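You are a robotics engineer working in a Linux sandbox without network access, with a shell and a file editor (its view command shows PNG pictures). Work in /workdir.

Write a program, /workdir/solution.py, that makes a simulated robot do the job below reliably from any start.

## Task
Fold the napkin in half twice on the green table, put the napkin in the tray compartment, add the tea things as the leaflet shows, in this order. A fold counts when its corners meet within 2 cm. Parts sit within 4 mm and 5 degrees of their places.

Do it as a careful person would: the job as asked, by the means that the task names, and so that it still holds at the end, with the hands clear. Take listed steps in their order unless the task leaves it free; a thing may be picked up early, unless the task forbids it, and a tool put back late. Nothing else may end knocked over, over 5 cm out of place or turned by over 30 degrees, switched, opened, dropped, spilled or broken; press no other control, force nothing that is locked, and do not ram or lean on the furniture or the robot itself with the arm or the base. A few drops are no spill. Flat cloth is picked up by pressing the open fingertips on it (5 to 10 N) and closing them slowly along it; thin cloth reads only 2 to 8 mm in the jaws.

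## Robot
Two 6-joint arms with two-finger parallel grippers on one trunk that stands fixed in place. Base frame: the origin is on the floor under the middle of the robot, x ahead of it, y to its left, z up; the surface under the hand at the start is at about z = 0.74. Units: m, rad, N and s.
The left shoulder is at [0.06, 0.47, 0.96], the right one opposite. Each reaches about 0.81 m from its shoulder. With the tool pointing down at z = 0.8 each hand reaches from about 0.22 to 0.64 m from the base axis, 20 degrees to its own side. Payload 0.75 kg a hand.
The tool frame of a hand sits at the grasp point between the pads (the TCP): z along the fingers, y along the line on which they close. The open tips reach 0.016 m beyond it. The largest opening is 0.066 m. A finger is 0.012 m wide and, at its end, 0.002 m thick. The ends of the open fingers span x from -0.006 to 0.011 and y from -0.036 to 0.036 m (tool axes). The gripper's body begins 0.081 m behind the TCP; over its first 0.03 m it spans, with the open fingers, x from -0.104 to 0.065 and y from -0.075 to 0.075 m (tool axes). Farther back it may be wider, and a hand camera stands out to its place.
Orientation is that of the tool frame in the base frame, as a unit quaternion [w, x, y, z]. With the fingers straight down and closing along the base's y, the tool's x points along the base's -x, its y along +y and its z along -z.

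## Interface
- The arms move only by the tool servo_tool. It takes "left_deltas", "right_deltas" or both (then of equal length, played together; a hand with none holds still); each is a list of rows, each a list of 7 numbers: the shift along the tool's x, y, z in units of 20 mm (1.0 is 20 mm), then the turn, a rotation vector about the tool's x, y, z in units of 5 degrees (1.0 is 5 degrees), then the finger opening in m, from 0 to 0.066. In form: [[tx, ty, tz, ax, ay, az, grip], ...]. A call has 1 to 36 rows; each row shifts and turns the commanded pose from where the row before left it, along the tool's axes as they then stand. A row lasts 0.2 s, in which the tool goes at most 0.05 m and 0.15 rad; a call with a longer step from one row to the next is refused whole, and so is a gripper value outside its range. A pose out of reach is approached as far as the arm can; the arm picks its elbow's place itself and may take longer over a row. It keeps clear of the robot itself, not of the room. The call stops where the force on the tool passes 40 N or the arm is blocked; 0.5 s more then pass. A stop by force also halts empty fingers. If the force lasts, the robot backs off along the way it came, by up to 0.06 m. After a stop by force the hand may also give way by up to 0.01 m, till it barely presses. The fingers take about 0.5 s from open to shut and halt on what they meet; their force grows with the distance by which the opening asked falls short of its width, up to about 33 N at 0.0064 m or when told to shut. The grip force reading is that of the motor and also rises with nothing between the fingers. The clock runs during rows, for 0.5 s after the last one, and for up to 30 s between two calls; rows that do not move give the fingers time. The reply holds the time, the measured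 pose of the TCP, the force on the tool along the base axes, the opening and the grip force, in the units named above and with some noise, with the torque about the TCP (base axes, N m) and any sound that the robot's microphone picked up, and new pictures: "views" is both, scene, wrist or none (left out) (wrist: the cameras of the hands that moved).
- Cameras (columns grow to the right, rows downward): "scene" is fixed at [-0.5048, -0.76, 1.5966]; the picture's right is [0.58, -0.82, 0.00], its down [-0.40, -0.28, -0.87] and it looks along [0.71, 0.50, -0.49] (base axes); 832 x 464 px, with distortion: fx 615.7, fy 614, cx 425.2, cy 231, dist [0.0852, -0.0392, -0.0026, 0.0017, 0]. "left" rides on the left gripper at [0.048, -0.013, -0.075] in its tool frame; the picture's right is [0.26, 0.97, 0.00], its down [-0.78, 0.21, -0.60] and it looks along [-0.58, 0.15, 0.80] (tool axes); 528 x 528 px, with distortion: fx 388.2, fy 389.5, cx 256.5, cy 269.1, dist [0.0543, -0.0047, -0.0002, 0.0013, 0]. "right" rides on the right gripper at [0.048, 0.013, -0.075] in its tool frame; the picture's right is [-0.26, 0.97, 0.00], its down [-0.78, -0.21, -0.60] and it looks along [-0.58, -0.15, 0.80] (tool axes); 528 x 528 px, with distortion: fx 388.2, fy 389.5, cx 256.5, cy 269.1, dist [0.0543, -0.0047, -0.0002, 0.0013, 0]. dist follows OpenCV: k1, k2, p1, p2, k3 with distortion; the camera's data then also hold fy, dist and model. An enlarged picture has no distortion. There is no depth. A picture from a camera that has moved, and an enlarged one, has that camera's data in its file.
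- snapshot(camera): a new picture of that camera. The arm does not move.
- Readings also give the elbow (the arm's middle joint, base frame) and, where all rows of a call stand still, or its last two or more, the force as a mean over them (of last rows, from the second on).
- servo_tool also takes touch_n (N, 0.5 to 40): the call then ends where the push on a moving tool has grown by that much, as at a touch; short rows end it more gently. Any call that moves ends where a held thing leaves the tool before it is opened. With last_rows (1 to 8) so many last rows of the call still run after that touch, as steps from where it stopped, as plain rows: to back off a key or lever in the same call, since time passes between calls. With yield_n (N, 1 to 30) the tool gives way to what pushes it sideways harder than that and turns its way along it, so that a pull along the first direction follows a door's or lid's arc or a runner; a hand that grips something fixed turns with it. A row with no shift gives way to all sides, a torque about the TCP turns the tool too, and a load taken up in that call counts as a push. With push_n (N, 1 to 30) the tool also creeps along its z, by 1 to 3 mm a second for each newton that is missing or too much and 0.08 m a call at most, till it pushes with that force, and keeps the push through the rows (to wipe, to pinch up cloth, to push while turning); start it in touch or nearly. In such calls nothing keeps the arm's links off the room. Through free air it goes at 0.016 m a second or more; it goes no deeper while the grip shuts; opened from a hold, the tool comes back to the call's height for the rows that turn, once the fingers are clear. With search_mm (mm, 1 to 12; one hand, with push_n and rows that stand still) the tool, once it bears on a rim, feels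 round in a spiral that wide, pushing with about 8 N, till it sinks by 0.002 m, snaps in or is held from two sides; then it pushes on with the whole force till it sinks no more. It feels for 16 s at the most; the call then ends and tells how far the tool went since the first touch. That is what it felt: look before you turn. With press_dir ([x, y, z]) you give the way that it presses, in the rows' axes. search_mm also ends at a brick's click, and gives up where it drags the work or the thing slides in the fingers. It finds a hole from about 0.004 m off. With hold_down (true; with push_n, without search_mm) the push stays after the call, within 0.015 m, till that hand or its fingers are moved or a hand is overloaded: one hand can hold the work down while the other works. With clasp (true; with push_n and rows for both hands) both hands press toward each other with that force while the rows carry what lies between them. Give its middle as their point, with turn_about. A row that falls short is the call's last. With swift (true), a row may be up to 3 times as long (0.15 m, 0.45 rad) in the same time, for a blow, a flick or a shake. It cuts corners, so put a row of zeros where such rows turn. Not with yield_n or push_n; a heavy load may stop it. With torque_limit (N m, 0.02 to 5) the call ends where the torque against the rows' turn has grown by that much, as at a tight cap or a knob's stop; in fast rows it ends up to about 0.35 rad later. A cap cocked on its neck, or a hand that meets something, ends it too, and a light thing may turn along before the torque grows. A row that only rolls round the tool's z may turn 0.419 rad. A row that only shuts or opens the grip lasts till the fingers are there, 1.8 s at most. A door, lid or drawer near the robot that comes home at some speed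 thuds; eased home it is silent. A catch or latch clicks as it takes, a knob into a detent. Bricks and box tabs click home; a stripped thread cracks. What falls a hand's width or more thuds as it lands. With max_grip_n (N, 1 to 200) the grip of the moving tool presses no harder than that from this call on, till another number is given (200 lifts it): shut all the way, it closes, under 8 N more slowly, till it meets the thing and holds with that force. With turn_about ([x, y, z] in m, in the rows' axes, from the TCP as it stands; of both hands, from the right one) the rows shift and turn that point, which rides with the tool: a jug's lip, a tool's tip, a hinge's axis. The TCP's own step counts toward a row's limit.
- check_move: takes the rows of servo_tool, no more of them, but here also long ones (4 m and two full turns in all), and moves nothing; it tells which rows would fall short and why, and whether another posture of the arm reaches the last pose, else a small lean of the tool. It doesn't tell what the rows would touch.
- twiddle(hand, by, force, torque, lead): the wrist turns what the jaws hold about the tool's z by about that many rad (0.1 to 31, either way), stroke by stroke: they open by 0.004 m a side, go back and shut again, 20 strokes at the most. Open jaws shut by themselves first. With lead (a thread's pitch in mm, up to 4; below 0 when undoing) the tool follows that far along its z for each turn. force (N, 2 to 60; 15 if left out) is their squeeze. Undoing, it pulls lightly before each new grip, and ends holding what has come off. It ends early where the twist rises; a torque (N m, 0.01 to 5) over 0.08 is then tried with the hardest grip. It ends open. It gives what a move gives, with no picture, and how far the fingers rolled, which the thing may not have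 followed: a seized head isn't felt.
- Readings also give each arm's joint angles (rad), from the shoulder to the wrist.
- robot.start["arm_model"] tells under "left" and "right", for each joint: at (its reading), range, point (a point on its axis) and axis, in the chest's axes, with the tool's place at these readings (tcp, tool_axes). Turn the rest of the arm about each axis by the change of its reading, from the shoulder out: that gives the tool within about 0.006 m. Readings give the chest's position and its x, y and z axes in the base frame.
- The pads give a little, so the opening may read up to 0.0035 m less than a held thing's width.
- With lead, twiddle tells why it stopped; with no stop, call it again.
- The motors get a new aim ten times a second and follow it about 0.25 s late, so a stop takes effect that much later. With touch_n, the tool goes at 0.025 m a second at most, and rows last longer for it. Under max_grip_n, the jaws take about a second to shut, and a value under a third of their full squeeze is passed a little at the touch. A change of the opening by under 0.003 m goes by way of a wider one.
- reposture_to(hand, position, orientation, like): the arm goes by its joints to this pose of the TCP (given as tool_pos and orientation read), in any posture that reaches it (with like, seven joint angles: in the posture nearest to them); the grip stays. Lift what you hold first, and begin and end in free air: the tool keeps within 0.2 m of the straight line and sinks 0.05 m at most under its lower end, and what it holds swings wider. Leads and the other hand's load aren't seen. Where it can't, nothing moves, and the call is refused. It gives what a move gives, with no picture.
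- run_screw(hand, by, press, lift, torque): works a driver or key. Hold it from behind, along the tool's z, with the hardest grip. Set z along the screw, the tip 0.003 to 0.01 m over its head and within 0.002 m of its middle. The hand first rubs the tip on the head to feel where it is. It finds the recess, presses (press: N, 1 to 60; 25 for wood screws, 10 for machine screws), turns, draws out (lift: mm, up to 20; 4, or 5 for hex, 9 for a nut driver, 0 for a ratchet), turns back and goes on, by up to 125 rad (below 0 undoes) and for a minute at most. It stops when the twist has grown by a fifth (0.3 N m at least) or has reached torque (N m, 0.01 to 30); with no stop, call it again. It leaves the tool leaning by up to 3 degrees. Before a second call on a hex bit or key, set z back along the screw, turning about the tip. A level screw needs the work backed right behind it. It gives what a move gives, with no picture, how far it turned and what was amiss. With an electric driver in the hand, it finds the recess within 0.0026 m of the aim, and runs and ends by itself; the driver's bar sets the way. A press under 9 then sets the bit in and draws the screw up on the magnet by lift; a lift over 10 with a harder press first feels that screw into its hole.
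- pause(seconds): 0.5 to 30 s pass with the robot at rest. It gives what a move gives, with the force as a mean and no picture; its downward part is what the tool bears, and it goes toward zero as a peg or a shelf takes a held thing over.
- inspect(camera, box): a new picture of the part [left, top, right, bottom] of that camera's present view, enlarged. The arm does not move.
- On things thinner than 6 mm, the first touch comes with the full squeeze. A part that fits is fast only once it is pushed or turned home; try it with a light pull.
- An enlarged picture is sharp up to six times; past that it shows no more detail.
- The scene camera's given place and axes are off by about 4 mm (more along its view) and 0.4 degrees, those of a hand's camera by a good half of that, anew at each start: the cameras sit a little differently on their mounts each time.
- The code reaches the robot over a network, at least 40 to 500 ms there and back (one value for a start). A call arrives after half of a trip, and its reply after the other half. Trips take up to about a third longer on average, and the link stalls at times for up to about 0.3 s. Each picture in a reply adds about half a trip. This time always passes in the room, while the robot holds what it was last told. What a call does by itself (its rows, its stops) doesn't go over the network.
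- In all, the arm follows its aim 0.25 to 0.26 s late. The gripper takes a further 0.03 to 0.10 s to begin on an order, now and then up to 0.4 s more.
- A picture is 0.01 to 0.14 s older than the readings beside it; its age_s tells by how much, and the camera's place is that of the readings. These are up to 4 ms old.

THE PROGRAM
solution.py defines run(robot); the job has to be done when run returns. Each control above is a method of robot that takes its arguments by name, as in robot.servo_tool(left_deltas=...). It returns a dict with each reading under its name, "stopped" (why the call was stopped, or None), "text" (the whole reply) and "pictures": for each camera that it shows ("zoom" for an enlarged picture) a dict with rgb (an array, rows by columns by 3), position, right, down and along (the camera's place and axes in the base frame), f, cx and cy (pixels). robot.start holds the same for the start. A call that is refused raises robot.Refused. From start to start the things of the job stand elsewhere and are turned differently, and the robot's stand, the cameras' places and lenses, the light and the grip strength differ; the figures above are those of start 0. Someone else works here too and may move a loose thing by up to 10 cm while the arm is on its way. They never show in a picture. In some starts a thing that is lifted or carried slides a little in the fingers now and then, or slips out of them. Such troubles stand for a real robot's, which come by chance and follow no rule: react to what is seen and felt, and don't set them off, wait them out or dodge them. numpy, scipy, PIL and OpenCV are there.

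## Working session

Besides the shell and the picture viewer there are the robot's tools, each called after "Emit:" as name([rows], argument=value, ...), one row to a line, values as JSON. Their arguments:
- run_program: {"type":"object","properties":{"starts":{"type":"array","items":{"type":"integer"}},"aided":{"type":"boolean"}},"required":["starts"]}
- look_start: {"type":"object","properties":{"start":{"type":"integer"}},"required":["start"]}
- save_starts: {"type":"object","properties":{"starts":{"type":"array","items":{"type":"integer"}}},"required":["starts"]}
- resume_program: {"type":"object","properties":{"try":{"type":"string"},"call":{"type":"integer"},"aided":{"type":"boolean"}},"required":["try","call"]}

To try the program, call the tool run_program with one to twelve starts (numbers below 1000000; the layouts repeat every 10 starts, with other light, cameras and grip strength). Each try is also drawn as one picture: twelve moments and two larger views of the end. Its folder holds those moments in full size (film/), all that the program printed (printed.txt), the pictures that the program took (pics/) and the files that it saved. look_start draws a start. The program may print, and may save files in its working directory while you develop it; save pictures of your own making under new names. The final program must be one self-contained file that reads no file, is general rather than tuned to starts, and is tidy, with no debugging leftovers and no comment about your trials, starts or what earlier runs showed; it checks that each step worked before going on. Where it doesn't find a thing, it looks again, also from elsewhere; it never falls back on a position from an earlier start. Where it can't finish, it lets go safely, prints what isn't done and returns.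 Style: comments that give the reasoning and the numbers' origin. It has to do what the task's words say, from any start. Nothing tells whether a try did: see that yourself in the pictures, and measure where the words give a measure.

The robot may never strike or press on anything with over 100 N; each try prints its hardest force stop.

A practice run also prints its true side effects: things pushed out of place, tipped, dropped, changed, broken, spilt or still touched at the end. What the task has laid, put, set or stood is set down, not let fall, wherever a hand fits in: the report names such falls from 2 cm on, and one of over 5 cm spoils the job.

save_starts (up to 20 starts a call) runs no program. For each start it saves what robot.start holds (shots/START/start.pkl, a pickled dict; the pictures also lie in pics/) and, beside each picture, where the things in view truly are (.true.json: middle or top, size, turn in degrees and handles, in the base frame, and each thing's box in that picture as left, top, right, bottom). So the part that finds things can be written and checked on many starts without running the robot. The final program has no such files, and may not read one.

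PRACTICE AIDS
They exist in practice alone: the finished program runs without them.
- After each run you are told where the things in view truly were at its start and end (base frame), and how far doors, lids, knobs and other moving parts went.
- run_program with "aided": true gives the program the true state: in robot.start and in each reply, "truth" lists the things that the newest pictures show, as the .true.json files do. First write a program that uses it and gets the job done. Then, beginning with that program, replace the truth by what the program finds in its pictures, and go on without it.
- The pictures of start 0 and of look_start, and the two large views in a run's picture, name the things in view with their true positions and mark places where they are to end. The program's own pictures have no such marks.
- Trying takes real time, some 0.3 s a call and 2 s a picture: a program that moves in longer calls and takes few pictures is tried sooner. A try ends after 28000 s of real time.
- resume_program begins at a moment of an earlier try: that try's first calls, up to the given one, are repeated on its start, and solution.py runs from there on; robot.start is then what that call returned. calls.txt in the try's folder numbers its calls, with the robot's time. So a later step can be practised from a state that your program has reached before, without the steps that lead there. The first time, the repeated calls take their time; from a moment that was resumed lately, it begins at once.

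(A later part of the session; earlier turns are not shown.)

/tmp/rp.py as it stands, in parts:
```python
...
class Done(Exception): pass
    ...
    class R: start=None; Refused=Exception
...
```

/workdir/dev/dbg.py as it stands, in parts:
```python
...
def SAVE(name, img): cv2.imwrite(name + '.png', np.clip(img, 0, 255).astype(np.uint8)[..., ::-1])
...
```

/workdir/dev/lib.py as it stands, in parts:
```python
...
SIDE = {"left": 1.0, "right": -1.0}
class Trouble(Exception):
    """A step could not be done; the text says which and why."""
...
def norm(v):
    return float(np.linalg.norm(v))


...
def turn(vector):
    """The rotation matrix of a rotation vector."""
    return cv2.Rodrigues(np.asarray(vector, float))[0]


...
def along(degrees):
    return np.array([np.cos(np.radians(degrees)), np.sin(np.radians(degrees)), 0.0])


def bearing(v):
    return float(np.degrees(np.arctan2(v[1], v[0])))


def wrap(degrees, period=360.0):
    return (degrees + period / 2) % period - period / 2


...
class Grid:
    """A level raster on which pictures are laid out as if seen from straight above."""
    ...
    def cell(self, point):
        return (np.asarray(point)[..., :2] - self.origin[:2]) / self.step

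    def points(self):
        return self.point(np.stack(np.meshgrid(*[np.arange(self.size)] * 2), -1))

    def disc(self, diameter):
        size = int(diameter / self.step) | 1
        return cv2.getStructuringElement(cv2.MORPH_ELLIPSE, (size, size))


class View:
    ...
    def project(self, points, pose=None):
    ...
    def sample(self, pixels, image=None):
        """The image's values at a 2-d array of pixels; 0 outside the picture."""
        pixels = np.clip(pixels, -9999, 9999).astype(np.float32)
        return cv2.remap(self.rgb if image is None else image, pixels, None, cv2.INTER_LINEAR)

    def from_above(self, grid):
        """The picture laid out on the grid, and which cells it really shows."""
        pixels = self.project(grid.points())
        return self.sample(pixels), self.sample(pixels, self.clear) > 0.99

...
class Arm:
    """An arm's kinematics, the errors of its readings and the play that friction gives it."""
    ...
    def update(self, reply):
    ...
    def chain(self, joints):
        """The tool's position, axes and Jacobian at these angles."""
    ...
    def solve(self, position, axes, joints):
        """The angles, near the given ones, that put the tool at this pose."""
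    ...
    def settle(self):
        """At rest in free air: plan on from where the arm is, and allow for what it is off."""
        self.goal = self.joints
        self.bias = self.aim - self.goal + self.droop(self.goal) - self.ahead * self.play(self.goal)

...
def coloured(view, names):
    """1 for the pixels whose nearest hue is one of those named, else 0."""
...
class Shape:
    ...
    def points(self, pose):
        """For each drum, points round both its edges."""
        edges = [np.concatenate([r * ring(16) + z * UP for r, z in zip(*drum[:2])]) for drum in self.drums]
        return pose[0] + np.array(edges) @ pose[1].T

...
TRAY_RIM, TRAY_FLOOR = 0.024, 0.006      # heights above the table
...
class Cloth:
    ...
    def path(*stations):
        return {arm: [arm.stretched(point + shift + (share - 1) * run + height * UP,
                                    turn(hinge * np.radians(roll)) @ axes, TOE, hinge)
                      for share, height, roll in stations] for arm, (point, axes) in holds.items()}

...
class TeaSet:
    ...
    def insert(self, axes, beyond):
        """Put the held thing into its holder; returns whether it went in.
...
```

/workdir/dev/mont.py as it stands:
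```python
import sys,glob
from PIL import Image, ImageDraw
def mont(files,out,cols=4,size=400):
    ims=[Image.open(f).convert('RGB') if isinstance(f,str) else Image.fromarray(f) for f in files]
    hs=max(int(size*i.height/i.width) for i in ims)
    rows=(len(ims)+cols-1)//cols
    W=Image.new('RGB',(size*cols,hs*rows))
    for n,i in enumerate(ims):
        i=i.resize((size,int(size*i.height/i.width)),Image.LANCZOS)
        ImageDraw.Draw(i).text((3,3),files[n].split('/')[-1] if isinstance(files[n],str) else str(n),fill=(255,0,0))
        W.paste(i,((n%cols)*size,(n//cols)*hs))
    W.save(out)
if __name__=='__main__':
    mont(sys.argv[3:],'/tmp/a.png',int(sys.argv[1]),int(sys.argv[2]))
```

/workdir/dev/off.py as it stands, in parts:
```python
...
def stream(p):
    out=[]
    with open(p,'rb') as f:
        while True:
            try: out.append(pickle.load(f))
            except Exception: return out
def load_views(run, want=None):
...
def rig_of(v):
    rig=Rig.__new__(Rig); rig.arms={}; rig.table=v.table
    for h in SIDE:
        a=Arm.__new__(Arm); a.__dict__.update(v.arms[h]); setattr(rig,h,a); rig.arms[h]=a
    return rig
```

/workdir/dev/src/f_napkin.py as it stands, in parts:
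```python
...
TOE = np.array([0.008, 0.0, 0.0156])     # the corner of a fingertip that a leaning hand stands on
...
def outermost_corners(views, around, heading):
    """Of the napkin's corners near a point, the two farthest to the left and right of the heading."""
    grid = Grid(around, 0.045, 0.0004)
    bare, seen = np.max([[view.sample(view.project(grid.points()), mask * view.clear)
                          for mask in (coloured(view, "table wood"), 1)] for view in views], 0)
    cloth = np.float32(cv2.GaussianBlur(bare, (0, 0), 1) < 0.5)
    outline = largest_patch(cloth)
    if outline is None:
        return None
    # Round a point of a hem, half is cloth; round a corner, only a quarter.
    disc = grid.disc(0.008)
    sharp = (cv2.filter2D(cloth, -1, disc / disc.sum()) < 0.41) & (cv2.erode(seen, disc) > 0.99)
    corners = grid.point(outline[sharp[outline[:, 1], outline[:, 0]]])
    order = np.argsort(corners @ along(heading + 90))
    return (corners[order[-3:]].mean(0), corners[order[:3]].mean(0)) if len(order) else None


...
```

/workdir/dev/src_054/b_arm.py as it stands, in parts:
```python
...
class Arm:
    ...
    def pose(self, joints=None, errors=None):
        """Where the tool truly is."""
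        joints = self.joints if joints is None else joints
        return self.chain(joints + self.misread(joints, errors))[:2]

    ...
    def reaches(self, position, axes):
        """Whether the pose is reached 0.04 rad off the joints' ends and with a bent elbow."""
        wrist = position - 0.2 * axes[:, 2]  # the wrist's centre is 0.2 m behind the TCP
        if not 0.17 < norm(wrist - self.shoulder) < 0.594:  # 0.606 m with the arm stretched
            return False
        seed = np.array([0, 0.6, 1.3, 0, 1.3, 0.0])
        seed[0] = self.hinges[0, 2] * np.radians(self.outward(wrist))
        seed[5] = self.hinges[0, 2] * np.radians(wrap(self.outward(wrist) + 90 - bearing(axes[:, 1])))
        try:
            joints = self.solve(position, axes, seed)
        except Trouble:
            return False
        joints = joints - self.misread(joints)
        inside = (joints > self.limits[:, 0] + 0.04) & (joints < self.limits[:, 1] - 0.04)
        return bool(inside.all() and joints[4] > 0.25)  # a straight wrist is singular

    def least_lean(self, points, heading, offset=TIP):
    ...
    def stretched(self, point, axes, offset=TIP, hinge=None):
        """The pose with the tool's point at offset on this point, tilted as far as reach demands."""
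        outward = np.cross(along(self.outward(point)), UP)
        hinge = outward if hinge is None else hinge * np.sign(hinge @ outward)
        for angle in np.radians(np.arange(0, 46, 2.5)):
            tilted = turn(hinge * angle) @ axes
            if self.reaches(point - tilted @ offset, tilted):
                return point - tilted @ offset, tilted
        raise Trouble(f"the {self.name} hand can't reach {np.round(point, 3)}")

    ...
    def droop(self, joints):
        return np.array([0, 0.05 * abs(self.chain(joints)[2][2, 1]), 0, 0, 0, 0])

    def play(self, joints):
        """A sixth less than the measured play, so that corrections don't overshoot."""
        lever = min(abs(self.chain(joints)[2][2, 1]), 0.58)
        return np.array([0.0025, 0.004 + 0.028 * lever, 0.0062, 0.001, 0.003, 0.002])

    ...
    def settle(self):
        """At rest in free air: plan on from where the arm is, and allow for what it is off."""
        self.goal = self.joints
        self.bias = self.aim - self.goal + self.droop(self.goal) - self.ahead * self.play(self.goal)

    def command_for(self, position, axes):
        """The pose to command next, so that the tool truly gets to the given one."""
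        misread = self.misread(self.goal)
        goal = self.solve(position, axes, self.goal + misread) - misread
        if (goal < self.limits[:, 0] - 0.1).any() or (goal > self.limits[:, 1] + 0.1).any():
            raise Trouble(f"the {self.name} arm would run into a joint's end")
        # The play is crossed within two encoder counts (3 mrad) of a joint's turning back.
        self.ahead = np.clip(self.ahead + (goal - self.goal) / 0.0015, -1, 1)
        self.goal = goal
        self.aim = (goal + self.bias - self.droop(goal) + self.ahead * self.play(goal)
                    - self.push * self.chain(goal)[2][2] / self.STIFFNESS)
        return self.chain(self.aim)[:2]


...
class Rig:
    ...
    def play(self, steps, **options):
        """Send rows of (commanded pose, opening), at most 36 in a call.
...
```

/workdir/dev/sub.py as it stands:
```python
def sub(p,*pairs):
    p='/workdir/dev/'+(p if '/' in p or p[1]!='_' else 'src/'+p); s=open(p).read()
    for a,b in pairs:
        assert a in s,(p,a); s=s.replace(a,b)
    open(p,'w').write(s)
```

```bash
cd /workdir; python3 dev/mont.py 4 480 runs/064_start68/s096_k.png runs/064_start68/s101_ka.png runs/064_start68/s109_k.png runs/064_start68/s123_k.png runs/064_start59/s112_k.png runs/064_start59/s117_ka.png runs/064_start59/s125_k.png runs/064_start68/s092_tray.png; cut -c1-220 runs/064_start59/log.txt | grep -v "^ " | tail -22
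```

```text
[86 161s] corners [0.4309 0.0576 0.7402] [0.4381 0.0492 0.7402] 0.0111
[89 166s]  TRUE [0.436  0.0513 0.74  ] top 0.759 d01,02,03,12,13,23 [8. 7. 6. 6. 5. 1.] [[-1, 5], [4, -1], [-2, -2], [-1, -1]]
[89 166s] CKPT n89
[92 174s] tray TRUE [0.436  0.0513 0.74  ] top 0.759 d01,02,03,12,13,23 [8. 7. 6. 6. 5. 1.] [[-1, 5], [4, -1], [-2, -2], [-1, -1]]
[92 174s] CKPT n92
[94 177s] edge 0.011
[94 177s] match right 0.9794 [0.0004 0.0004 0.    ]
[103 191s] pinch [(0.0022, 10.2)]
[104 197s] down 0.0022 10.2
[108 204s] tray TRUE [ 0.4595 -0.2342  0.7462] top 0.767 d01,02,03,12,13,23 [14.  9. 10.  5.  5.  1.] [[-4, 7], [5, -4], [-1, -2], [-1, -2]]
[108 204s] CKPT n108
[108 204s] stowed [-0.007   0.0079  0.    ] 15.4222 0.1543 0.1411 0.9329 2
[112 211s] ST look  459,-236,7 | 456,-227,6 | 464,-238,6 | 459,-236,6 =13
[112 211s] corners [ 0.454  -0.2251  0.7462] [ 0.4643 -0.2375  0.7462] 0.0161
[117 220s] ST a 20.2 462,-234,6 | 459,-227,6 | 467,-237,6 | 461,-236,6 =12
[119 223s] ST b 7.2 463,-234,6 | 462,-229,6 | 467,-236,6 | 463,-236,6 =8
[125 233s] ST look  462,-233,9 | 463,-228,6 | 465,-232,6 | 460,-233,6 =5
[125 233s] corners [ 0.4598 -0.2277  0.7462] [ 0.4733 -0.2649  0.7462] 0.0396
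[125 233s] Traceback (most recent call last):
<run_path>.Trouble: the right hand can't reach [ 0.464 -0.251  0.762]

[125 233s] real time 940.4902749061584 cpu 17.397709811
```

View /tmp/a.png

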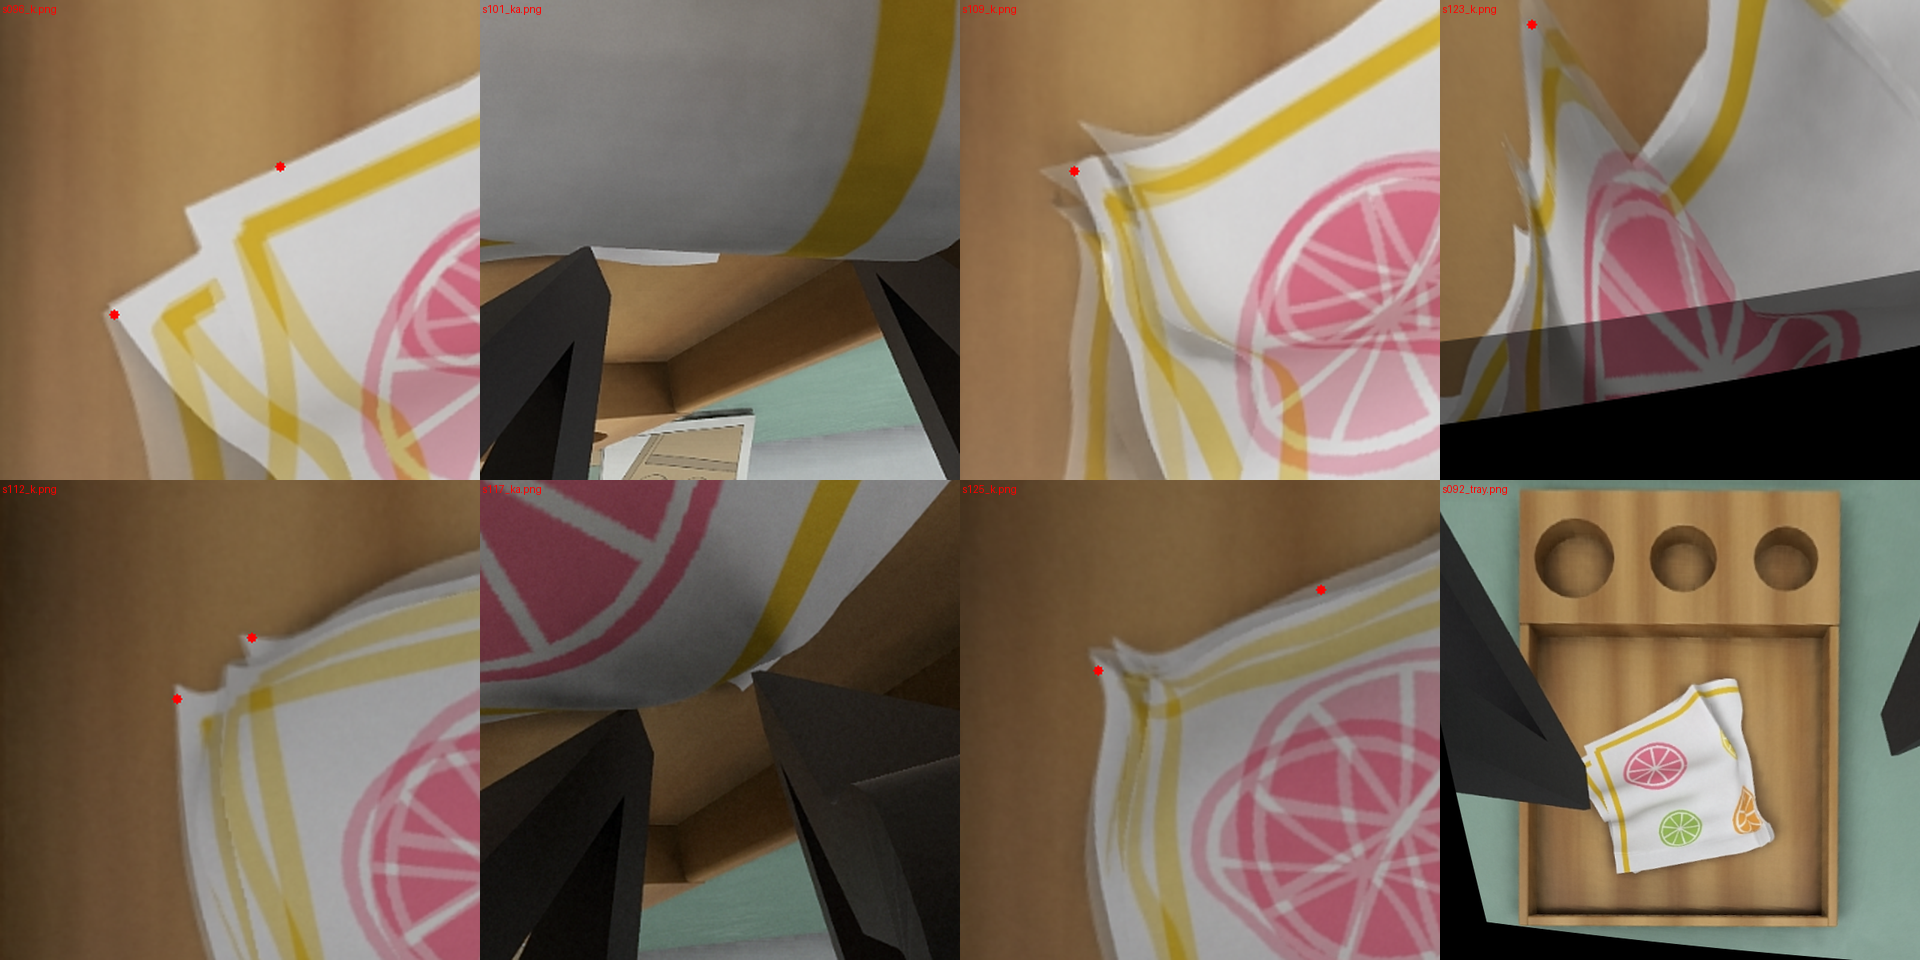

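```bash
cd /workdir; ls runs/064_start68/film; sed -n 120,135p runs/064_start68/calls.txt; python3 dev/mont.py 2 800 $(ls runs/064_start68/film/* | tail -4) ; cat dev/off.py; cat dev/hooks.py | head -120
```

```text
00_0s.png
01_21s.png
02_41s.png
03_58s.png
04_75s.png
05_93s.png
06_114s.png
07_138s.png
08_165s.png
09_196s.png
10_224s.png
11_251s.png
120 227.7 s servo_tool
121 227.9 s snapshot
122 229.3 s servo_tool
123 229.5 s snapshot
124 230.8 s servo_tool
125 232.2 s servo_tool
126 233.8 s servo_tool
127 235.7 s servo_tool
128 241.9 s servo_tool
129 243.4 s servo_tool
130 243.6 s snapshot
131 245.2 s servo_tool
132 246.8 s servo_tool
133 247.7 s servo_tool
134 250.1 s servo_tool
135 250.3 s snapshot
"""offline helpers: load a run"""
import pickle, glob, sys, os, json
sys.path.insert(0,'/workdir/dev')
for _f in sorted(glob.glob('/workdir/dev/src/*.py')): exec(compile(open(_f).read(),_f,'exec'))
_lk=Rig.look
exec(open('/workdir/dev/dbg.py').read()); Rig.look=_lk
from mont import mont
def stream(p):
    out=[]
    with open(p,'rb') as f:
        while True:
            try: out.append(pickle.load(f))
            except Exception: return out
def load_views(run, want=None):
    calls=stream(run+'/calls.pkl'); out=[]
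    for d in stream(run+'/views.pkl'):
        if want and not want(d): continue
        v=View.__new__(View); v.__dict__.update(d)
        p=list(calls[d['n']][2]['pictures'].values())[0]
        v.rgb=cv2.imdecode(p['rgb'],1).astype(np.float32)/(1 if d['white'] is None else d['white']); v.clear=np.ones(v.rgb.shape[:2],np.float32)
        v.balance(1.0); rig=rig_of(v)
        for a in rig.arms.values(): a.elbow=np.array(calls[d['n']][2].get(a.name+'_elbow',getattr(a,'elbow',a.shoulder+UP*0.3)))
        rig.mask_robot(v); out.append(v)
    return out
def rig_of(v):
    rig=Rig.__new__(Rig); rig.arms={}; rig.table=v.table
    for h in SIDE:
        a=Arm.__new__(Arm); a.__dict__.update(v.arms[h]); setattr(rig,h,a); rig.arms[h]=a
    return rig
def CORN(tag=''):
    t=REC.truth.get('napkin')
    if t:
        C=np.array(t['own_corners']); LOG(tag,'TRUE',C.mean(0),'top',t['top_z'],'d01,02,03,12,13,23',(1000*np.linalg.norm(C[:,None]-C,axis=2)[np.triu_indices(4,1)]).round(),((C-C.mean(0))[:,:2]*1e3).round().astype(int).tolist())
def TOPS(views,c,tag,half=0.2):
    g=Grid(c,half,half/300); L=[v.from_above(g) for v in views]; im=L[-1][0].copy(); im[~L[-1][1]]=L[0][0][~L[-1][1]]
    SAVE('s%03d_%s'%(REC.n,tag),np.rot90(im,1)[:,::-1])
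_fc=find_cloth
def find_cloth(rig,around):
    c=_fc(rig,around); CORN(); 
    if c.folds()!=0: TOPS(c.views,c.middle,'cloth',0.12 if c.folds()==2 else 0.2)
    CKPT('n%d'%REC.n,rig,middle=c.middle); return c
_ft=find_tray
def find_tray(rig,*a):
    t=_ft(rig,*a); CORN('tray'); TOPS([t.view],t.middle,'tray'); CKPT('n%d'%REC.n,rig,tray=(t.middle,t.heading)); return t
def WATCH(rig,tag,c,hands=('left',),scene=True):
    if scene: SAVE('s%03d_%s'%(REC.n,tag),rig.look('scene',np.array(c)+UP*0.04,0.17).rgb)
    for h in hands: SAVE('s%03d_%s'%(REC.n,tag+h[0]),rig.look(h).rgb)
    C=np.array(REC.truth['napkin']['own_corners']); T=np.array([a.pose()[0]+a.pose()[1]@TOE for a in (rig.left,rig.right)])
    LOG(tag,'tips',((T-[0,0,.74])*1e3).round().astype(int).tolist(),'C',((C-[0,0,.74])*1e3).round().astype(int).tolist())
TN=dict(zip(SHAPES,['pink tea beaker','steel tea strainer','panda lid','green tea caddy','yellow sugar pot','yellow sugar lid']))
def TRUE(name):
    t=REC.truth[TN[name]]; T=REC.truth['bamboo tea tray']; return 'T %s %s tilt %s yaw %s tray %s %s'%(name,((np.array(t['centre'])-T['centre'])*1e3).round().astype(int).tolist(),t.get('tilt'),t.get('yaw'),T['centre'][:2],T.get('yaw'))
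def WATCH2(rig,name,c,tag):
    if not PAR.get('watch'): return
    SAVE('s%03d_%s'%(REC.n,tag),rig.look('scene',c+0.02*UP,0.09).rgb); LOG(tag,TRUE(name))
_rf=refit
def refit(view,shape,pose,spread,others=()):
    r=_rf(view,shape,pose,spread,others); view.dbg=None; fit_shape(view,shape,r[0],[1e-5]*6,others,.002)
    im=view.drawn=getattr(view,'drawn',view.rgb.copy())
    if view.dbg:
        for e,g in zip(*view.dbg[:2]): cv2.circle(im,tuple(int(x) for x in e.round()),2,(0,0,255) if g else (255,0,0),-1)
    cv2.imwrite('f%03d.jpg'%view.n,np.clip(im,0,255).astype(np.uint8)[...,::-1])
    nm={id(s):n for n,s in SHAPES.items()}
    with open('fits.pkl','ab') as f: _pk.dump((view.n,'/'.join(x.name for x in _tb.extract_stack()[-3:-1]),nm[id(shape)],pose,spread,[(nm[id(s)],p) for s,p in others],r),f)
    return r
def CC(): return (np.array(REC.truth['napkin']['own_corners'])-[0,0,.74])*1e3
def ST(tag,holds=()):
    if 'napkin' in REC.truth: c=CC(); LOG('ST',tag,' '.join('%.1f'%(a.width*1e3) for a in holds),' | '.join('%d,%d,%d'%tuple(x) for x in c[[3,0,1,2]].round()),'=%d'%np.linalg.norm(c[:,None]-c,axis=2).max())
def NOTE2(tag,rig=None,x=None,*a):
    if isinstance(tag,str) and tag=='squaring':
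        ST(x,[rig.right])
        if PAR.get('pic') and x=='a': SAVE('s%03d_k%s'%(REC.n,x),rig.look('right').rgb[40:360,100:420])
_oc=outermost_corners
def outermost_corners(views,m,h):
    r=_oc(views,m,h); ST('look'); g=Grid(m-.01*along(h),.04,.00025); im=np.mean([v.from_above(g)[0] for v in views],0)
    for p in r or []: cv2.circle(im,tuple(int(x) for x in g.cell(p).round()),3,(255,0,0),-1)
    SAVE('s%03d_k'%REC.n,np.rot90(im,1)[:,::-1]); return r
```

View /tmp/a.png

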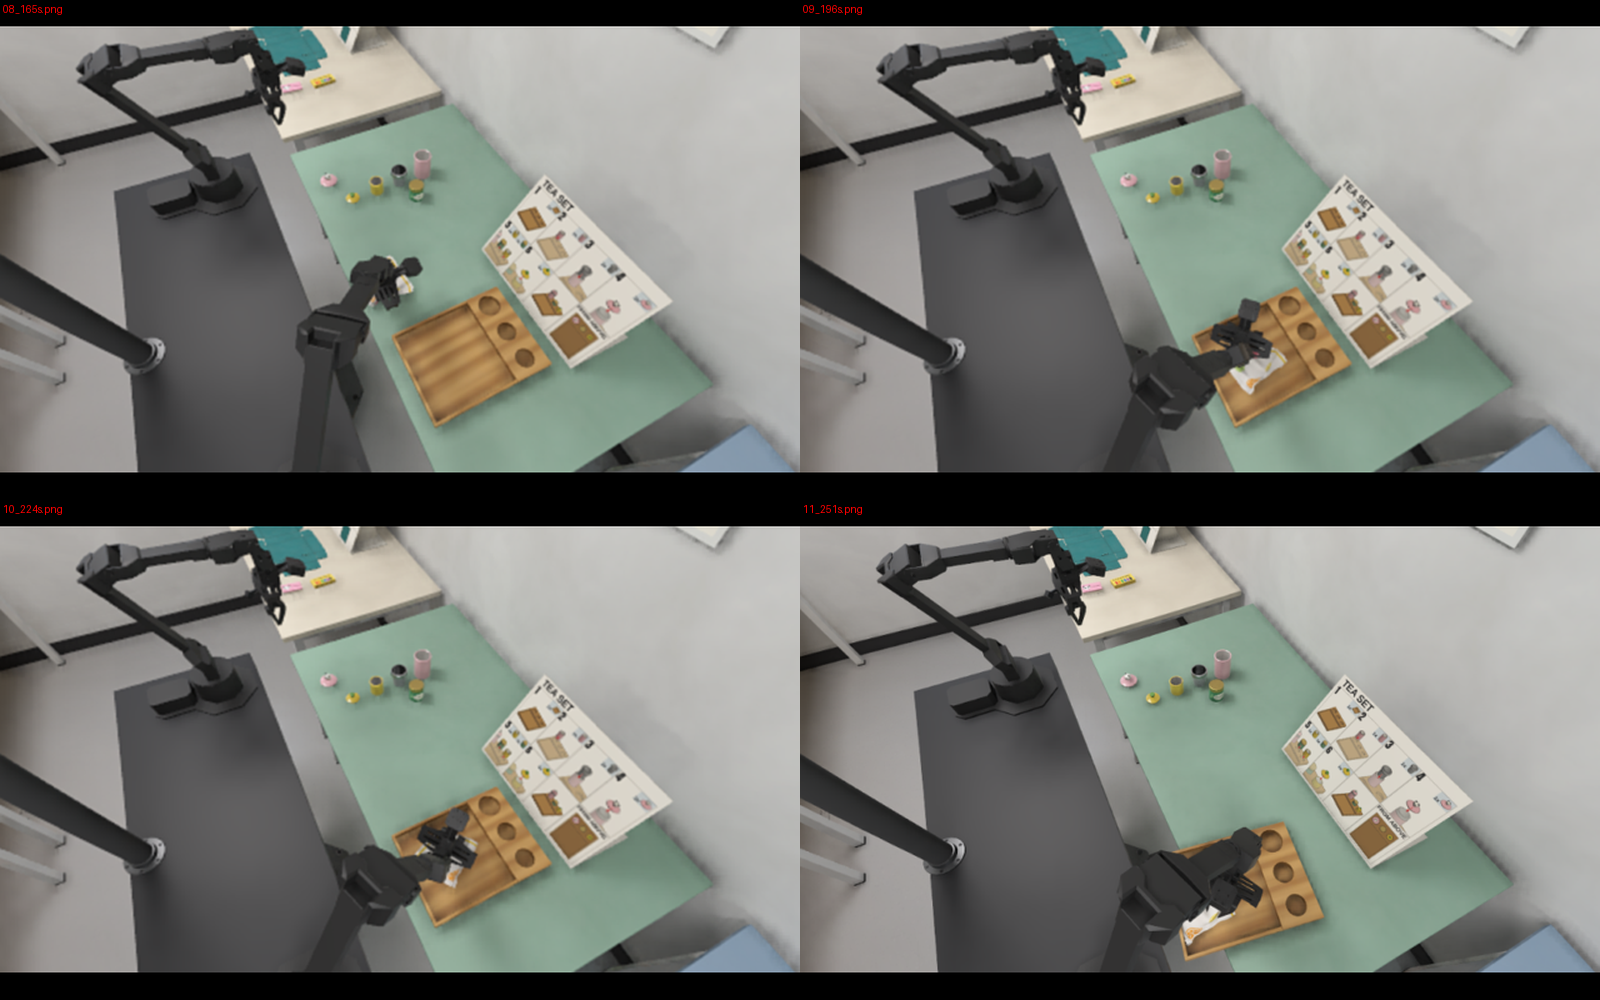

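```bash
cd /workdir; cat > /tmp/t.py <<'E'
import sys; sys.path.insert(0,'dev')
from off import *
np.set_printoptions(precision=3,suppress=True,linewidth=200)
c=stream('runs/064_start68/calls.pkl')
print(np.array(c[0][2]['arm_model']['right']['range']).T) if 'arm_model' in c[0][2] else None
for n in range(122,135):
    name,a,r=c[n][:3]
    print(n,name,len(a.get('right_deltas',[])),r.get('right_tool_pos'),r.get('right_joint angles'),r.get('right_force'),r.get('stopped'))
E
python3 /tmp/t.py; cat dev/dbg.py | head -120
```

```text
[[-3.054 -1.815  0.     0.035 -3.054 -1.833 -3.054]
 [ 3.054  1.222  0.     3.107  3.054  2.199  3.054]]
122 servo_tool 18 [0.4986, -0.2814, 0.8019] [0.394, 0.443, 0.0, 2.07, 1.909, 0.031, -1.979] [3.4, 1.2, -3.7] None
123 snapshot 0 None None None None
124 servo_tool 14 [0.4999, -0.2826, 0.8028] [0.391, 0.443, 0.0, 2.07, 1.957, 0.031, -2.026] [3.9, 1.0, -5.0] None
125 servo_tool 17 [0.5092, -0.2892, 0.8087] [0.379, 0.44, 0.0, 2.072, 2.909, 0.052, -2.929] [11.0, 5.1, -8.1] None
126 servo_tool 31 [0.5208, -0.2985, 0.8177] [0.353, 0.435, 0.0, 2.094, 3.074, 0.157, -2.578] [12.7, 4.6, -6.5] None
127 servo_tool 32 [0.5091, -0.3066, 0.8077] [0.349, 0.429, 0.0, 2.075, 3.077, 0.009, -1.871] [-3.0, -0.5, -7.9] None
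128 servo_tool 25 [0.2502, -0.4143, 0.7811] [0.36, 0.384, 0.0, 2.283, 3.056, -1.044, 0.077] [2.4, 0.2, 2.4] None
129 servo_tool 4 [0.2487, -0.4156, 0.7783] [0.351, 0.396, 0.0, 2.283, 3.061, -1.04, 0.065] [-1.6, 0.8, 8.8] None
130 snapshot 0 None None None None
131 servo_tool 2 [0.2494, -0.4162, 0.7767] [0.349, 0.4, 0.0, 2.283, 3.06, -1.031, 0.056] [3.7, 2.1, 1.9] None
132 servo_tool 4 [0.2457, -0.4154, 0.7786] [0.36, 0.4, 0.0, 2.285, 3.06, -1.051, 0.068] [1.1, -0.4, -2.5] None
133 servo_tool 2 [0.2422, -0.4144, 0.7807] [0.372, 0.4, 0.0, 2.285, 3.06, -1.068, 0.094] [2.9, -0.5, -6.0] None
134 servo_tool 35 [0.3071, -0.3945, 0.8264] [0.358, 0.452, 0.0, 1.96, 3.061, -1.419, -0.269] [-10.7, -3.4, 2.0] None

# ======== development harness (not part of the final program)
import pickle as _pk, base64 as _b64, zlib as _zl, time as _tm, traceback as _tb, sys as _sys
np.set_printoptions(precision=4, suppress=True, linewidth=200)
class Rec:
    def __init__(s, robot):
        s._r = robot; s.start = robot.start; s.Refused = robot.Refused; s.n = 0; s.truth = {}; s.clock = 0
        s._old = []
        if globals().get('REPLAY'):
            with open('/workdir/runs/%s/calls.pkl' % REPLAY[0], 'rb') as f: s._old = [_pk.load(f) for _ in range(REPLAY[1] + 1)]
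            s.start = s._undump(0)
        s._f = open('calls.pkl', 'wb'); s._dump(('start', {}, dict(s.start))); s._see(s.start)
    def _undump(s, n):
        r = dict(s._old[n][2]); r['pictures'] = {k: {**p, 'rgb': cv2.imdecode(p['rgb'], 1)} for k, p in r['pictures'].items()}; return r
    def live(s): return s.n + 1 >= len(s._old)
    def _dump(s, x):
        n, kw, r = x; r = dict(r)
        r['pictures'] = {k: {**p, 'rgb': cv2.imencode('.png', p['rgb'])[1]} for k, p in (r.get('pictures') or {}).items()}
        _pk.dump((n, kw, r), s._f); s._f.flush()
    def _see(s, r):
        for t in r.get('truth') or []: s.truth[t['name']] = t
        s.clock = r.get('clock', s.clock)
    def __getattr__(s, name):
        def f(**kw):
            if s.live(): r = getattr(s._r, name)(**kw)
            else:
                o = s._old[s.n + 1]; r = s._undump(s.n + 1)
                assert o[0] == name and all(np.shape(o[1].get(k)) == np.shape(v) and np.allclose(o[1][k], v, atol=2e-3) for k, v in kw.items() if 'deltas' in k), 'replay differs at %d' % (s.n + 1)
            s.n += 1; s._dump((name, kw, r)); s._see(r); s.last = r
            if r.get('stopped'): LOG('STOPPED', r['stopped'])
            for l in r['text'].split('\n'):
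                if 'sound' in l or 'heard' in l: LOG('SOUND', l)
            return r
        return f
REC = None; _lf = None
def LOG(*a):
    global _lf
    _lf = _lf or open('log.txt', 'w')
    print('[%d %.0fs]' % (REC.n, REC.clock), *a, file=_lf); _lf.flush()
def NOTE(*a):
    a=[round(float(x),4) if isinstance(x,(float,np.floating)) else x for x in a]
    (LOG if REC else print)(*a)
def _plain(o, skip): return {k: v for k, v in o.__dict__.items() if k not in skip}
def CKPT(name, rig, **extra):
    d = dict(rig=_plain(rig, ('robot', 'left', 'right', 'arms', 'scene', 'go')), left=rig.left.__dict__, right=rig.right.__dict__, extra=extra,
             scene={**_plain(rig.scene, ('rgb', 'clear', 'logs', 'hues')), 'shape': rig.scene.rgb.shape}, n=REC.n, truth=REC.truth)
    open('ckpt_%s.txt' % name, 'w').write(_b64.b64encode(_zl.compress(_pk.dumps(d))).decode()); LOG('CKPT', name)
def RESTORE(text):
    d = _pk.loads(_zl.decompress(_b64.b64decode(text)))
    while REC.n < d['n']: REC.n += 1; REC._dump(('pad', {}, {}))
    REC.truth = {**d.get('truth', {}), **({} if REC._old else REC.truth)}
    rig = Rig.__new__(Rig); rig.__dict__.update(d['rig']); rig.robot = REC; rig.arms = {}
    for h in SIDE:
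        a = Arm.__new__(Arm); a.__dict__.update(d[h]); setattr(rig, h, a); rig.arms[h] = a
    rig.scene = View.__new__(View); rig.scene.__dict__.update(d['scene']); rig.scene.rgb = np.zeros(d['scene']['shape'], np.float32)
    return rig, d['extra']
_look = Rig.look
def _look2(self, *a, **k):
    v = _look(self, *a, **k); v.n = REC.n
    d = _plain(v, ('rgb', 'clear', 'logs', 'hues')); d.update(white=self.white.get(v.camera), table=self.table, truth=dict(REC.truth), caller=[f.name for f in _tb.extract_stack()[-5:-1]],
        arms={h: dict(x.__dict__) for h, x in self.arms.items()})
    with open('views.pkl', 'ab') as f: _pk.dump(d, f)
    return v
Rig.look = _look2
_settle = Arm.settle
def _settle2(a):
    miss = a.chain(a.joints)[0] - a.chain(a.goal)[0] if hasattr(a, 'goal') else np.zeros(3)
    _settle(a)
    if REC:
        with open('settle.pkl', 'ab') as f: _pk.dump((REC.n, a.name, a.joints, a.aim, a.ahead, a.bias, a.chain(a.joints)[2][2], miss), f)
Arm.settle = _settle2
def SAVE(name, img): cv2.imwrite(name + '.png', np.clip(img, 0, 255).astype(np.uint8)[..., ::-1])
_run = run
def run(robot):
    global REC
    REC = Rec(robot); t0 = _tm.time()
    try: main(REC)
    except Exception: LOG(_tb.format_exc()); print(_tb.format_exc()[-150:])
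    LOG('real time', _tm.time() - t0, 'cpu', _tm.process_time())
def NOTE2(*a): pass
```

```bash
cd /workdir; cat > /tmp/t.py <<'E'
import sys; sys.path.insert(0,'dev')
from off import *
np.set_printoptions(precision=3,suppress=True,linewidth=200)
c=stream('runs/064_start68/calls.pkl')
for n in range(92,123):
    name,a,r=c[n][:3]
    if name=='servo_tool': print(n,len(a.get('right_deltas',[])),r.get('right_tool_pos'),r.get('right_joint angles'))
# smallest wrist pitch and largest bias over runs
for run in sorted(glob.glob('runs/064_*')+glob.glob('runs/054_*')):
    S=stream(run+'/settle.pkl')
    k=np.argmin([s[2][4] for s in S]); B=np.array([s[5] for s in S]); M=np.array([norm(s[7]) for s in S])
    print(run,'min j5 %.2f at %d %s'%(S[k][2][4],S[k][0],S[k][1]),'max j4 %.2f'%max(abs(s[2][3]) for s in S),'bias',np.abs(B).max(0),'miss %.4f'%M.max())
E
python3 /tmp/t.py
```

```text
93 10 [0.4648, -0.241, 0.8397] [0.522, 0.435, 0.0, 1.744, -0.024, 0.77, 0.208]
95 14 [0.4968, -0.2678, 0.8325] [0.356, 0.571, 0.0, 1.532, 0.22, 1.004, -1.489]
97 10 [0.4813, -0.25, 0.7809] [0.38, 0.515, 0.0, 2.084, 2.002, 0.265, -2.327]
98 4 [0.4803, -0.2524, 0.7709] [0.38, 0.541, 0.0, 2.086, 2.084, 0.267, -2.407]
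99 2 [0.4812, -0.2534, 0.771] [0.379, 0.541, 0.0, 2.086, 2.094, 0.267, -2.424]
100 2 [0.4809, -0.2538, 0.7646] [0.379, 0.559, 0.0, 2.084, 2.14, 0.276, -2.475]
101 4 [0.4818, -0.2533, 0.7646] [0.377, 0.562, 0.0, 2.082, 2.15, 0.279, -2.485]
103 2 [0.4823, -0.2537, 0.7645] [0.375, 0.562, 0.0, 2.079, 2.133, 0.279, -2.47]
104 4 [0.4828, -0.253, 0.7651] [0.375, 0.562, 0.0, 2.077, 2.136, 0.281, -2.47]
105 2 [0.4821, -0.2542, 0.7782] [0.375, 0.52, 0.0, 2.086, 2.023, 0.258, -2.347]
106 8 [0.4538, -0.2505, 0.8355] [0.511, 0.407, 0.0, 1.808, -0.009, 0.737, 0.169]
108 14 [0.4896, -0.2741, 0.8333] [0.349, 0.541, 0.0, 1.581, 0.227, 0.983, -1.496]
110 12 [0.4984, -0.2675, 0.7804] [0.374, 0.534, 0.0, 2.117, 2.648, 0.309, -2.815]
111 5 [0.4974, -0.2751, 0.7696] [0.363, 0.56, 0.0, 2.126, 2.719, 0.328, -2.89]
112 2 [0.4956, -0.274, 0.7682] [0.372, 0.56, 0.0, 2.126, 2.74, 0.316, -2.904]
113 2 [0.4981, -0.2742, 0.7702] [0.365, 0.56, 0.0, 2.122, 2.716, 0.326, -2.89]
114 2 [0.4987, -0.2746, 0.7638] [0.365, 0.581, 0.0, 2.121, 2.754, 0.351, -2.929]
115 4 [0.4992, -0.2742, 0.7633] [0.363, 0.585, 0.0, 2.119, 2.747, 0.358, -2.927]
117 2 [0.5001, -0.2735, 0.763] [0.365, 0.586, 0.0, 2.114, 2.747, 0.353, -2.923]
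118 4 [0.5005, -0.2735, 0.7632] [0.365, 0.586, 0.0, 2.114, 2.751, 0.353, -2.927]
119 2 [0.499, -0.2732, 0.7785] [0.365, 0.538, 0.0, 2.126, 2.691, 0.316, -2.862]
120 8 [0.4922, -0.2742, 0.7935] [0.396, 0.463, 0.0, 2.075, 1.85, 0.075, -1.918]
122 18 [0.4986, -0.2814, 0.8019] [0.394, 0.443, 0.0, 2.07, 1.909, 0.031, -1.979]
runs/054_start40 min j5 0.29 at 40 right max j4 1.05 bias [0.015 0.023 0.028 0.018 0.019 0.022] miss 0.0082
runs/054_start41 min j5 0.29 at 40 right max j4 1.13 bias [0.012 0.04  0.037 0.027 0.018 0.024] miss 0.0098
runs/054_start42 min j5 0.28 at 39 right max j4 1.03 bias [0.013 0.019 0.042 0.046 0.022 0.051] miss 0.0117
runs/054_start43 min j5 0.26 at 40 right max j4 1.05 bias [0.01  0.015 0.017 0.014 0.017 0.016] miss 0.0067
runs/054_start44 min j5 0.28 at 40 right max j4 1.09 bias [0.008 0.024 0.036 0.019 0.021 0.022] miss 0.0087
runs/054_start45 min j5 0.30 at 40 right max j4 1.01 bias [0.009 0.022 0.027 0.013 0.022 0.016] miss 0.0084
runs/054_start46 min j5 0.26 at 40 right max j4 1.02 bias [0.018 0.04  0.046 0.031 0.023 0.031] miss 0.0111
runs/054_start47 min j5 0.26 at 57 right max j4 1.46 bias [0.015 0.046 0.05  0.054 0.033 0.048] miss 0.0248
runs/054_start48 min j5 0.29 at 38 right max j4 1.64 bias [0.017 0.018 0.033 0.046 0.019 0.048] miss 0.0108
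runs/054_start49 min j5 0.25 at 257 left max j4 1.05 bias [0.011 0.031 0.043 0.018 0.029 0.024] miss 0.0105
runs/064_start50 min j5 0.30 at 40 right max j4 1.04 bias [0.009 0.021 0.04  0.017 0.023 0.019] miss 0.0085
runs/064_start51 min j5 0.30 at 39 right max j4 1.01 bias [0.021 0.023 0.047 0.031 0.028 0.035] miss 0.0108
runs/064_start52 min j5 0.28 at 40 right max j4 1.07 bias [0.012 0.016 0.022 0.012 0.018 0.016] miss 0.0072
runs/064_start53 min j5 0.28 at 39 right max j4 1.05 bias [0.014 0.023 0.04  0.013 0.024 0.016] miss 0.0074
runs/064_start54 min j5 0.28 at 40 right max j4 1.05 bias [0.01  0.018 0.035 0.026 0.016 0.03 ] miss 0.0077
runs/064_start55 min j5 0.25 at 114 right max j4 1.12 bias [0.01  0.02  0.039 0.017 0.025 0.018] miss 0.0075
runs/064_start56 min j5 0.26 at 40 right max j4 0.99 bias [0.013 0.015 0.035 0.013 0.017 0.016] miss 0.0105
runs/064_start57 min j5 0.26 at 40 right max j4 1.07 bias [0.018 0.016 0.021 0.012 0.021 0.02 ] miss 0.0065
runs/064_start58 min j5 0.28 at 40 right max j4 1.66 bias [0.02  0.028 0.042 0.035 0.029 0.038] miss 0.0110
runs/064_start59 min j5 0.26 at 121 right max j4 2.06 bias [0.011 0.022 0.035 0.038 0.019 0.041] miss 0.0099
runs/064_start60 min j5 0.30 at 40 right max j4 1.04 bias [0.007 0.02  0.026 0.019 0.014 0.018] miss 0.0076
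runs/064_start68 min j5 -1.42 at 134 right max j4 3.08 bias [ 0.401  1.086  2.878 13.433  6.043  5.256] miss 0.3093
```

```bash
cd /workdir; cat > /tmp/t.py <<'E'
import sys; sys.path.insert(0,'dev')
from off import *
np.set_printoptions(precision=2,suppress=True,linewidth=200)
for run in sorted(glob.glob('runs/064_*')+glob.glob('runs/054_*')):
    S=stream(run+'/settle.pkl'); out=[]; last=-9
    for s in S:
        q=s[2]; v=q[4]*np.cos(q[3])
        if v<0.14:
            if s[0]-last>4: out.append('%d%s j4 %.2f j5 %.2f'%(s[0],s[1][0],q[3],q[4]))
            last=s[0]
    print(run[5:],out[:6])
E
python3 /tmp/t.py
```

```text
054_start40 []
054_start41 ['237l j4 -1.13 j5 0.33']
054_start42 []
054_start43 []
054_start44 ['40r j4 -1.09 j5 0.28']
054_start45 []
054_start46 ['40r j4 -1.02 j5 0.26']
054_start47 ['57r j4 -1.46 j5 0.26']
054_start48 ['38r j4 -1.64 j5 0.29']
054_start49 []
064_start50 []
064_start51 []
064_start52 ['40r j4 -1.07 j5 0.28']
064_start53 []
064_start54 []
064_start55 ['113r j4 1.05 j5 0.28', '120r j4 1.03 j5 0.27']
064_start56 []
064_start57 ['40r j4 -1.07 j5 0.26']
064_start58 ['40r j4 -1.66 j5 0.28']
064_start59 ['113r j4 1.99 j5 0.26', '121r j4 2.00 j5 0.26']
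064_start60 []
064_start68 ['39r j4 -1.67 j5 0.28', '97r j4 2.00 j5 0.27', '105r j4 2.02 j5 0.26', '110r j4 2.65 j5 0.31', '119r j4 2.69 j5 0.32']
```

```bash
cd /workdir; cat > dev/sing.py <<'E'
import sys; sys.path.insert(0,'dev')
from off import *
np.set_printoptions(precision=2,suppress=True,linewidth=200)
for run in sorted(sum([glob.glob('runs/%s*'%p) for p in sys.argv[1:]],[])):
    c=stream(run+'/calls.pkl'); arms={h:Arm(h,c[0][2]) for h in SIDE}; out=[]
    for n,(name,a,r) in enumerate(c):
        if name!='servo_tool': continue
        for h,arm in arms.items():
            rows=a.get(h+'_deltas')
            if rows:
                q=arm.joints; p,R,_=arm.chain(q); Q=[q]
                try:
                    for row in rows:
                        p=p+R@np.array(row[:3])*0.02; R=R@turn(np.radians(np.array(row[3:6])*5)); q=arm.solve(p,R,q); Q.append(q)
                except Trouble: out.append('%d%s unreach'%(n,h[0]))
                Q=np.array(Q)
                if Q[:,4].min()<0.22: out.append('%d%s j5 %.2f dj4 %.2f'%(n,h[0],Q[:,4].min(),np.abs(np.diff(Q[:,3])).max()))
            arm.update(r)
    print(run[5:],out[:8])
E
python3 dev/sing.py 054 064
```

```text
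054_start40 []
054_start41 []
054_start42 []
054_start43 []
054_start44 []
054_start45 []
054_start46 []
054_start47 []
054_start48 ['38r j5 0.21 dj4 0.28']
054_start49 []
064_start50 []
064_start51 []
064_start52 []
064_start53 []
064_start54 []
064_start55 []
064_start56 []
064_start57 []
064_start58 ['40r j5 0.20 dj4 0.29']
064_start59 ['122r j5 0.16 dj4 0.90']
064_start60 []
064_start68 ['39r j5 0.20 dj4 0.29', '106r j5 0.16 dj4 0.80', '120r j5 0.08 dj4 1.46', '122r j5 0.07 dj4 1.85', '124r j5 0.03 dj4 2.00', '125r j5 0.03 dj4 1.39', '126r j5 0.05 dj4 0.15', '127r j5 0.03 dj4 0.85']
```

```bash
cd /workdir/dev; cp -r src src_064; cat > /tmp/s.py <<'E'
from sub import sub
sub('b_arm.py',
('''        return bool(inside.all() and joints[4] > 0.25)  # a straight wrist is singular
''','''        # A straight wrist is singular, and with the forearm rolled far, the pose lies beyond that.
        return bool(inside.all() and joints[4] > 0.25 and abs(joints[3]) < 1.4)
'''),
('''        for angle in np.radians(np.arange(0, 46, 2.5)):
''','''        for angle in sorted(np.radians(np.arange(45, -21, -2.5)), key=abs):
'''),
('''        self.bias = self.aim - self.goal + self.droop(self.goal) - self.ahead * self.play(self.goal)
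''','''        lag = self.aim - self.goal + self.droop(self.goal) - self.ahead * self.play(self.goal)
        self.bias = np.clip(lag, -0.06, 0.06)  # friction can't account for more than three times the play
'''),
('''        if (goal < self.limits[:, 0] - 0.1).any() or (goal > self.limits[:, 1] + 0.1).any():
            raise Trouble(f"the {self.name} arm would run into a joint's end")
''','''        if (goal < self.limits[:, 0] - 0.1).any() or (goal > self.limits[:, 1] + 0.1).any() or goal[4] < 0.1:
            raise Trouble(f"the {self.name} arm would run into a joint's end or flip its wrist")
'''))
sub('f_napkin.py',
('''    bare, seen = np.max([[view.sample(view.project(grid.points()), mask * view.clear)
                          for mask in (coloured(view, "table wood"), 1)] for view in views], 0)
    cloth = np.float32(cv2.GaussianBlur(bare, (0, 0), 1) < 0.5)
''','''    bare, seen = np.swapaxes([[view.sample(view.project(grid.points()), mask * view.clear)
                               for mask in (coloured(view, "table wood"), 1)] for view in views], 0, 1)
    # The hem's yellow stripe has nearly the hue of wood, but is only 6 mm wide.
    cloth = np.float32(np.max([cv2.morphologyEx(cv2.GaussianBlur(mask, (0, 0), 1), cv2.MORPH_OPEN, grid.disc(0.007))
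                               for mask in bare], 0) < 0.5)
'''),
('(cv2.erode(seen, disc) > 0.99)','(cv2.erode(seen.max(0), disc) > 0.99)'))
E
PYTHONPATH=. python3 /tmp/s.py; cat sub.py; cat > kt.py <<'E'
import sys,re; sys.path.insert(0,'/workdir/dev')
from off import *
data=[]
if os.path.exists('/tmp/k.pkl') and len(sys.argv)<2: data=pickle.load(open('/tmp/k.pkl','rb'))
else:
  for run in sorted(sum([glob.glob('/workdir/runs/%s*'%p) for p in sys.argv[1:]],[])):
    try: V=load_views(run,lambda d:d['caller'][-1]=='square_corners')
    except Exception as e: print(run,e); continue
    for a,b in zip(V[::2],V[1::2]):
        arm=rig_of(a).right; p,r=arm.pose(a.joints); h=bearing(r[:,1])-90+40; m=p+r@TOE+0.035*along(h-40)
        C=np.array(b.truth['napkin']['own_corners']); m[2]=a.table+(TRAY_FLOOR if m[1]<-0.15 else 0)
        for v in (a,b): coloured(v,'wood'); v.hues=v.hues.astype(np.uint8)
        data.append((run[-11:]+' %d'%b.n,[a,b],m,h,C))
  pickle.dump(data,open('/tmp/k.pkl','wb'))
os.system('rm -f /tmp/k_*.png')
for i,(name,views,m,h,C) in enumerate(data):
    r=outermost_corners(views,m,h)
    true=np.linalg.norm(C[:,None]-C,axis=2).max()
    print(i,name,'true %d'%(true*1e3),None if r is None else 'seen %d dir %d off %s'%(norm(r[0]-r[1])*1e3,wrap(bearing(r[0]-r[1])-90-h),[int(1e3*np.linalg.norm((C-x)[:,:2],axis=1).min()) for x in r]))
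    g=Grid(m-.01*along(h),.04,.00025); im=np.mean([v.from_above(g)[0] for v in views],0)
    for p in r or []: cv2.circle(im,tuple(int(x) for x in g.cell(p).round()),4,(255,0,0),-1)
    for p in C: cv2.circle(im,tuple(int(x) for x in g.cell(p).round()),3,(0,0,255),-1)
    SAVE('/tmp/k_%02d'%i,np.rot90(im,1)[:,::-1])
E
python3 kt.py 064; python3 mont.py 8 240 /tmp/k_*.png
```

```text
def sub(p,*pairs):
    p='/workdir/dev/'+(p if '/' in p or p[1]!='_' else 'src/'+p); s=open(p).read()
    for a,b in pairs:
        assert a in s,(p,a); s=s.replace(a,b)
    open(p,'w').write(s)
0 064_start50 74 true 10 seen 1 dir -5 off [4, 4]
1 064_start50 97 true 12 seen 1 dir 8 off [6, 6]
2 064_start51 71 true 7 seen 2 dir 2 off [2, 2]
3 064_start51 93 true 10 seen 5 dir 6 off [2, 1]
4 064_start52 74 true 9 seen 1 dir 4 off [1, 2]
5 064_start52 95 true 11 seen 1 dir 2 off [0, 1]
6 064_start53 73 true 11 seen 1 dir 8 off [4, 2]
7 064_start53 94 true 9 seen 1 dir 5 off [2, 1]
8 064_start54 72 true 13 seen 13 dir 14 off [2, 1]
9 064_start54 93 true 12 seen 1 dir 2 off [2, 1]
10 064_start55 74 true 15 seen 16 dir 21 off [4, 3]
11 064_start55 88 true 7 seen 1 dir -8 off [2, 1]
12 064_start55 112 true 16 seen 18 dir -9 off [5, 5]
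13 064_start55 124 true 16 seen 6 dir 0 off [1, 6]
14 064_start56 73 true 17 seen 1 dir -4 off [3, 2]
15 064_start56 96 true 16 seen 1 dir -2 off [2, 2]
16 064_start57 74 true 15 seen 1 dir 16 off [6, 4]
17 064_start57 95 true 13 seen 3 dir -13 off [5, 1]
18 064_start58 74 true 12 seen 12 dir -6 off [2, 4]
19 064_start58 96 true 19 seen 14 dir -10 off [2, 3]
20 064_start59 73 true 18 seen 18 dir -9 off [2, 1]
21 064_start59 86 true 7 seen 10 dir -9 off [4, 1]
22 064_start59 112 true 13 seen 16 dir -19 off [2, 0]
23 064_start59 125 true 5 seen 40 dir -39 off [2, 35]
24 064_start60 74 true 9 seen 10 dir -18 off [4, 5]
25 064_start60 95 true 12 seen 12 dir -20 off [5, 7]
26 064_start68 73 true 12 seen 5 dir -13 off [2, 3]
27 064_start68 96 true 25 seen 22 dir -3 off [2, 3]
28 064_start68 109 true 19 seen 62 dir -29 off [1, 58]
29 064_start68 123 true 37 seen 88 dir -16 off [12, 65]
```

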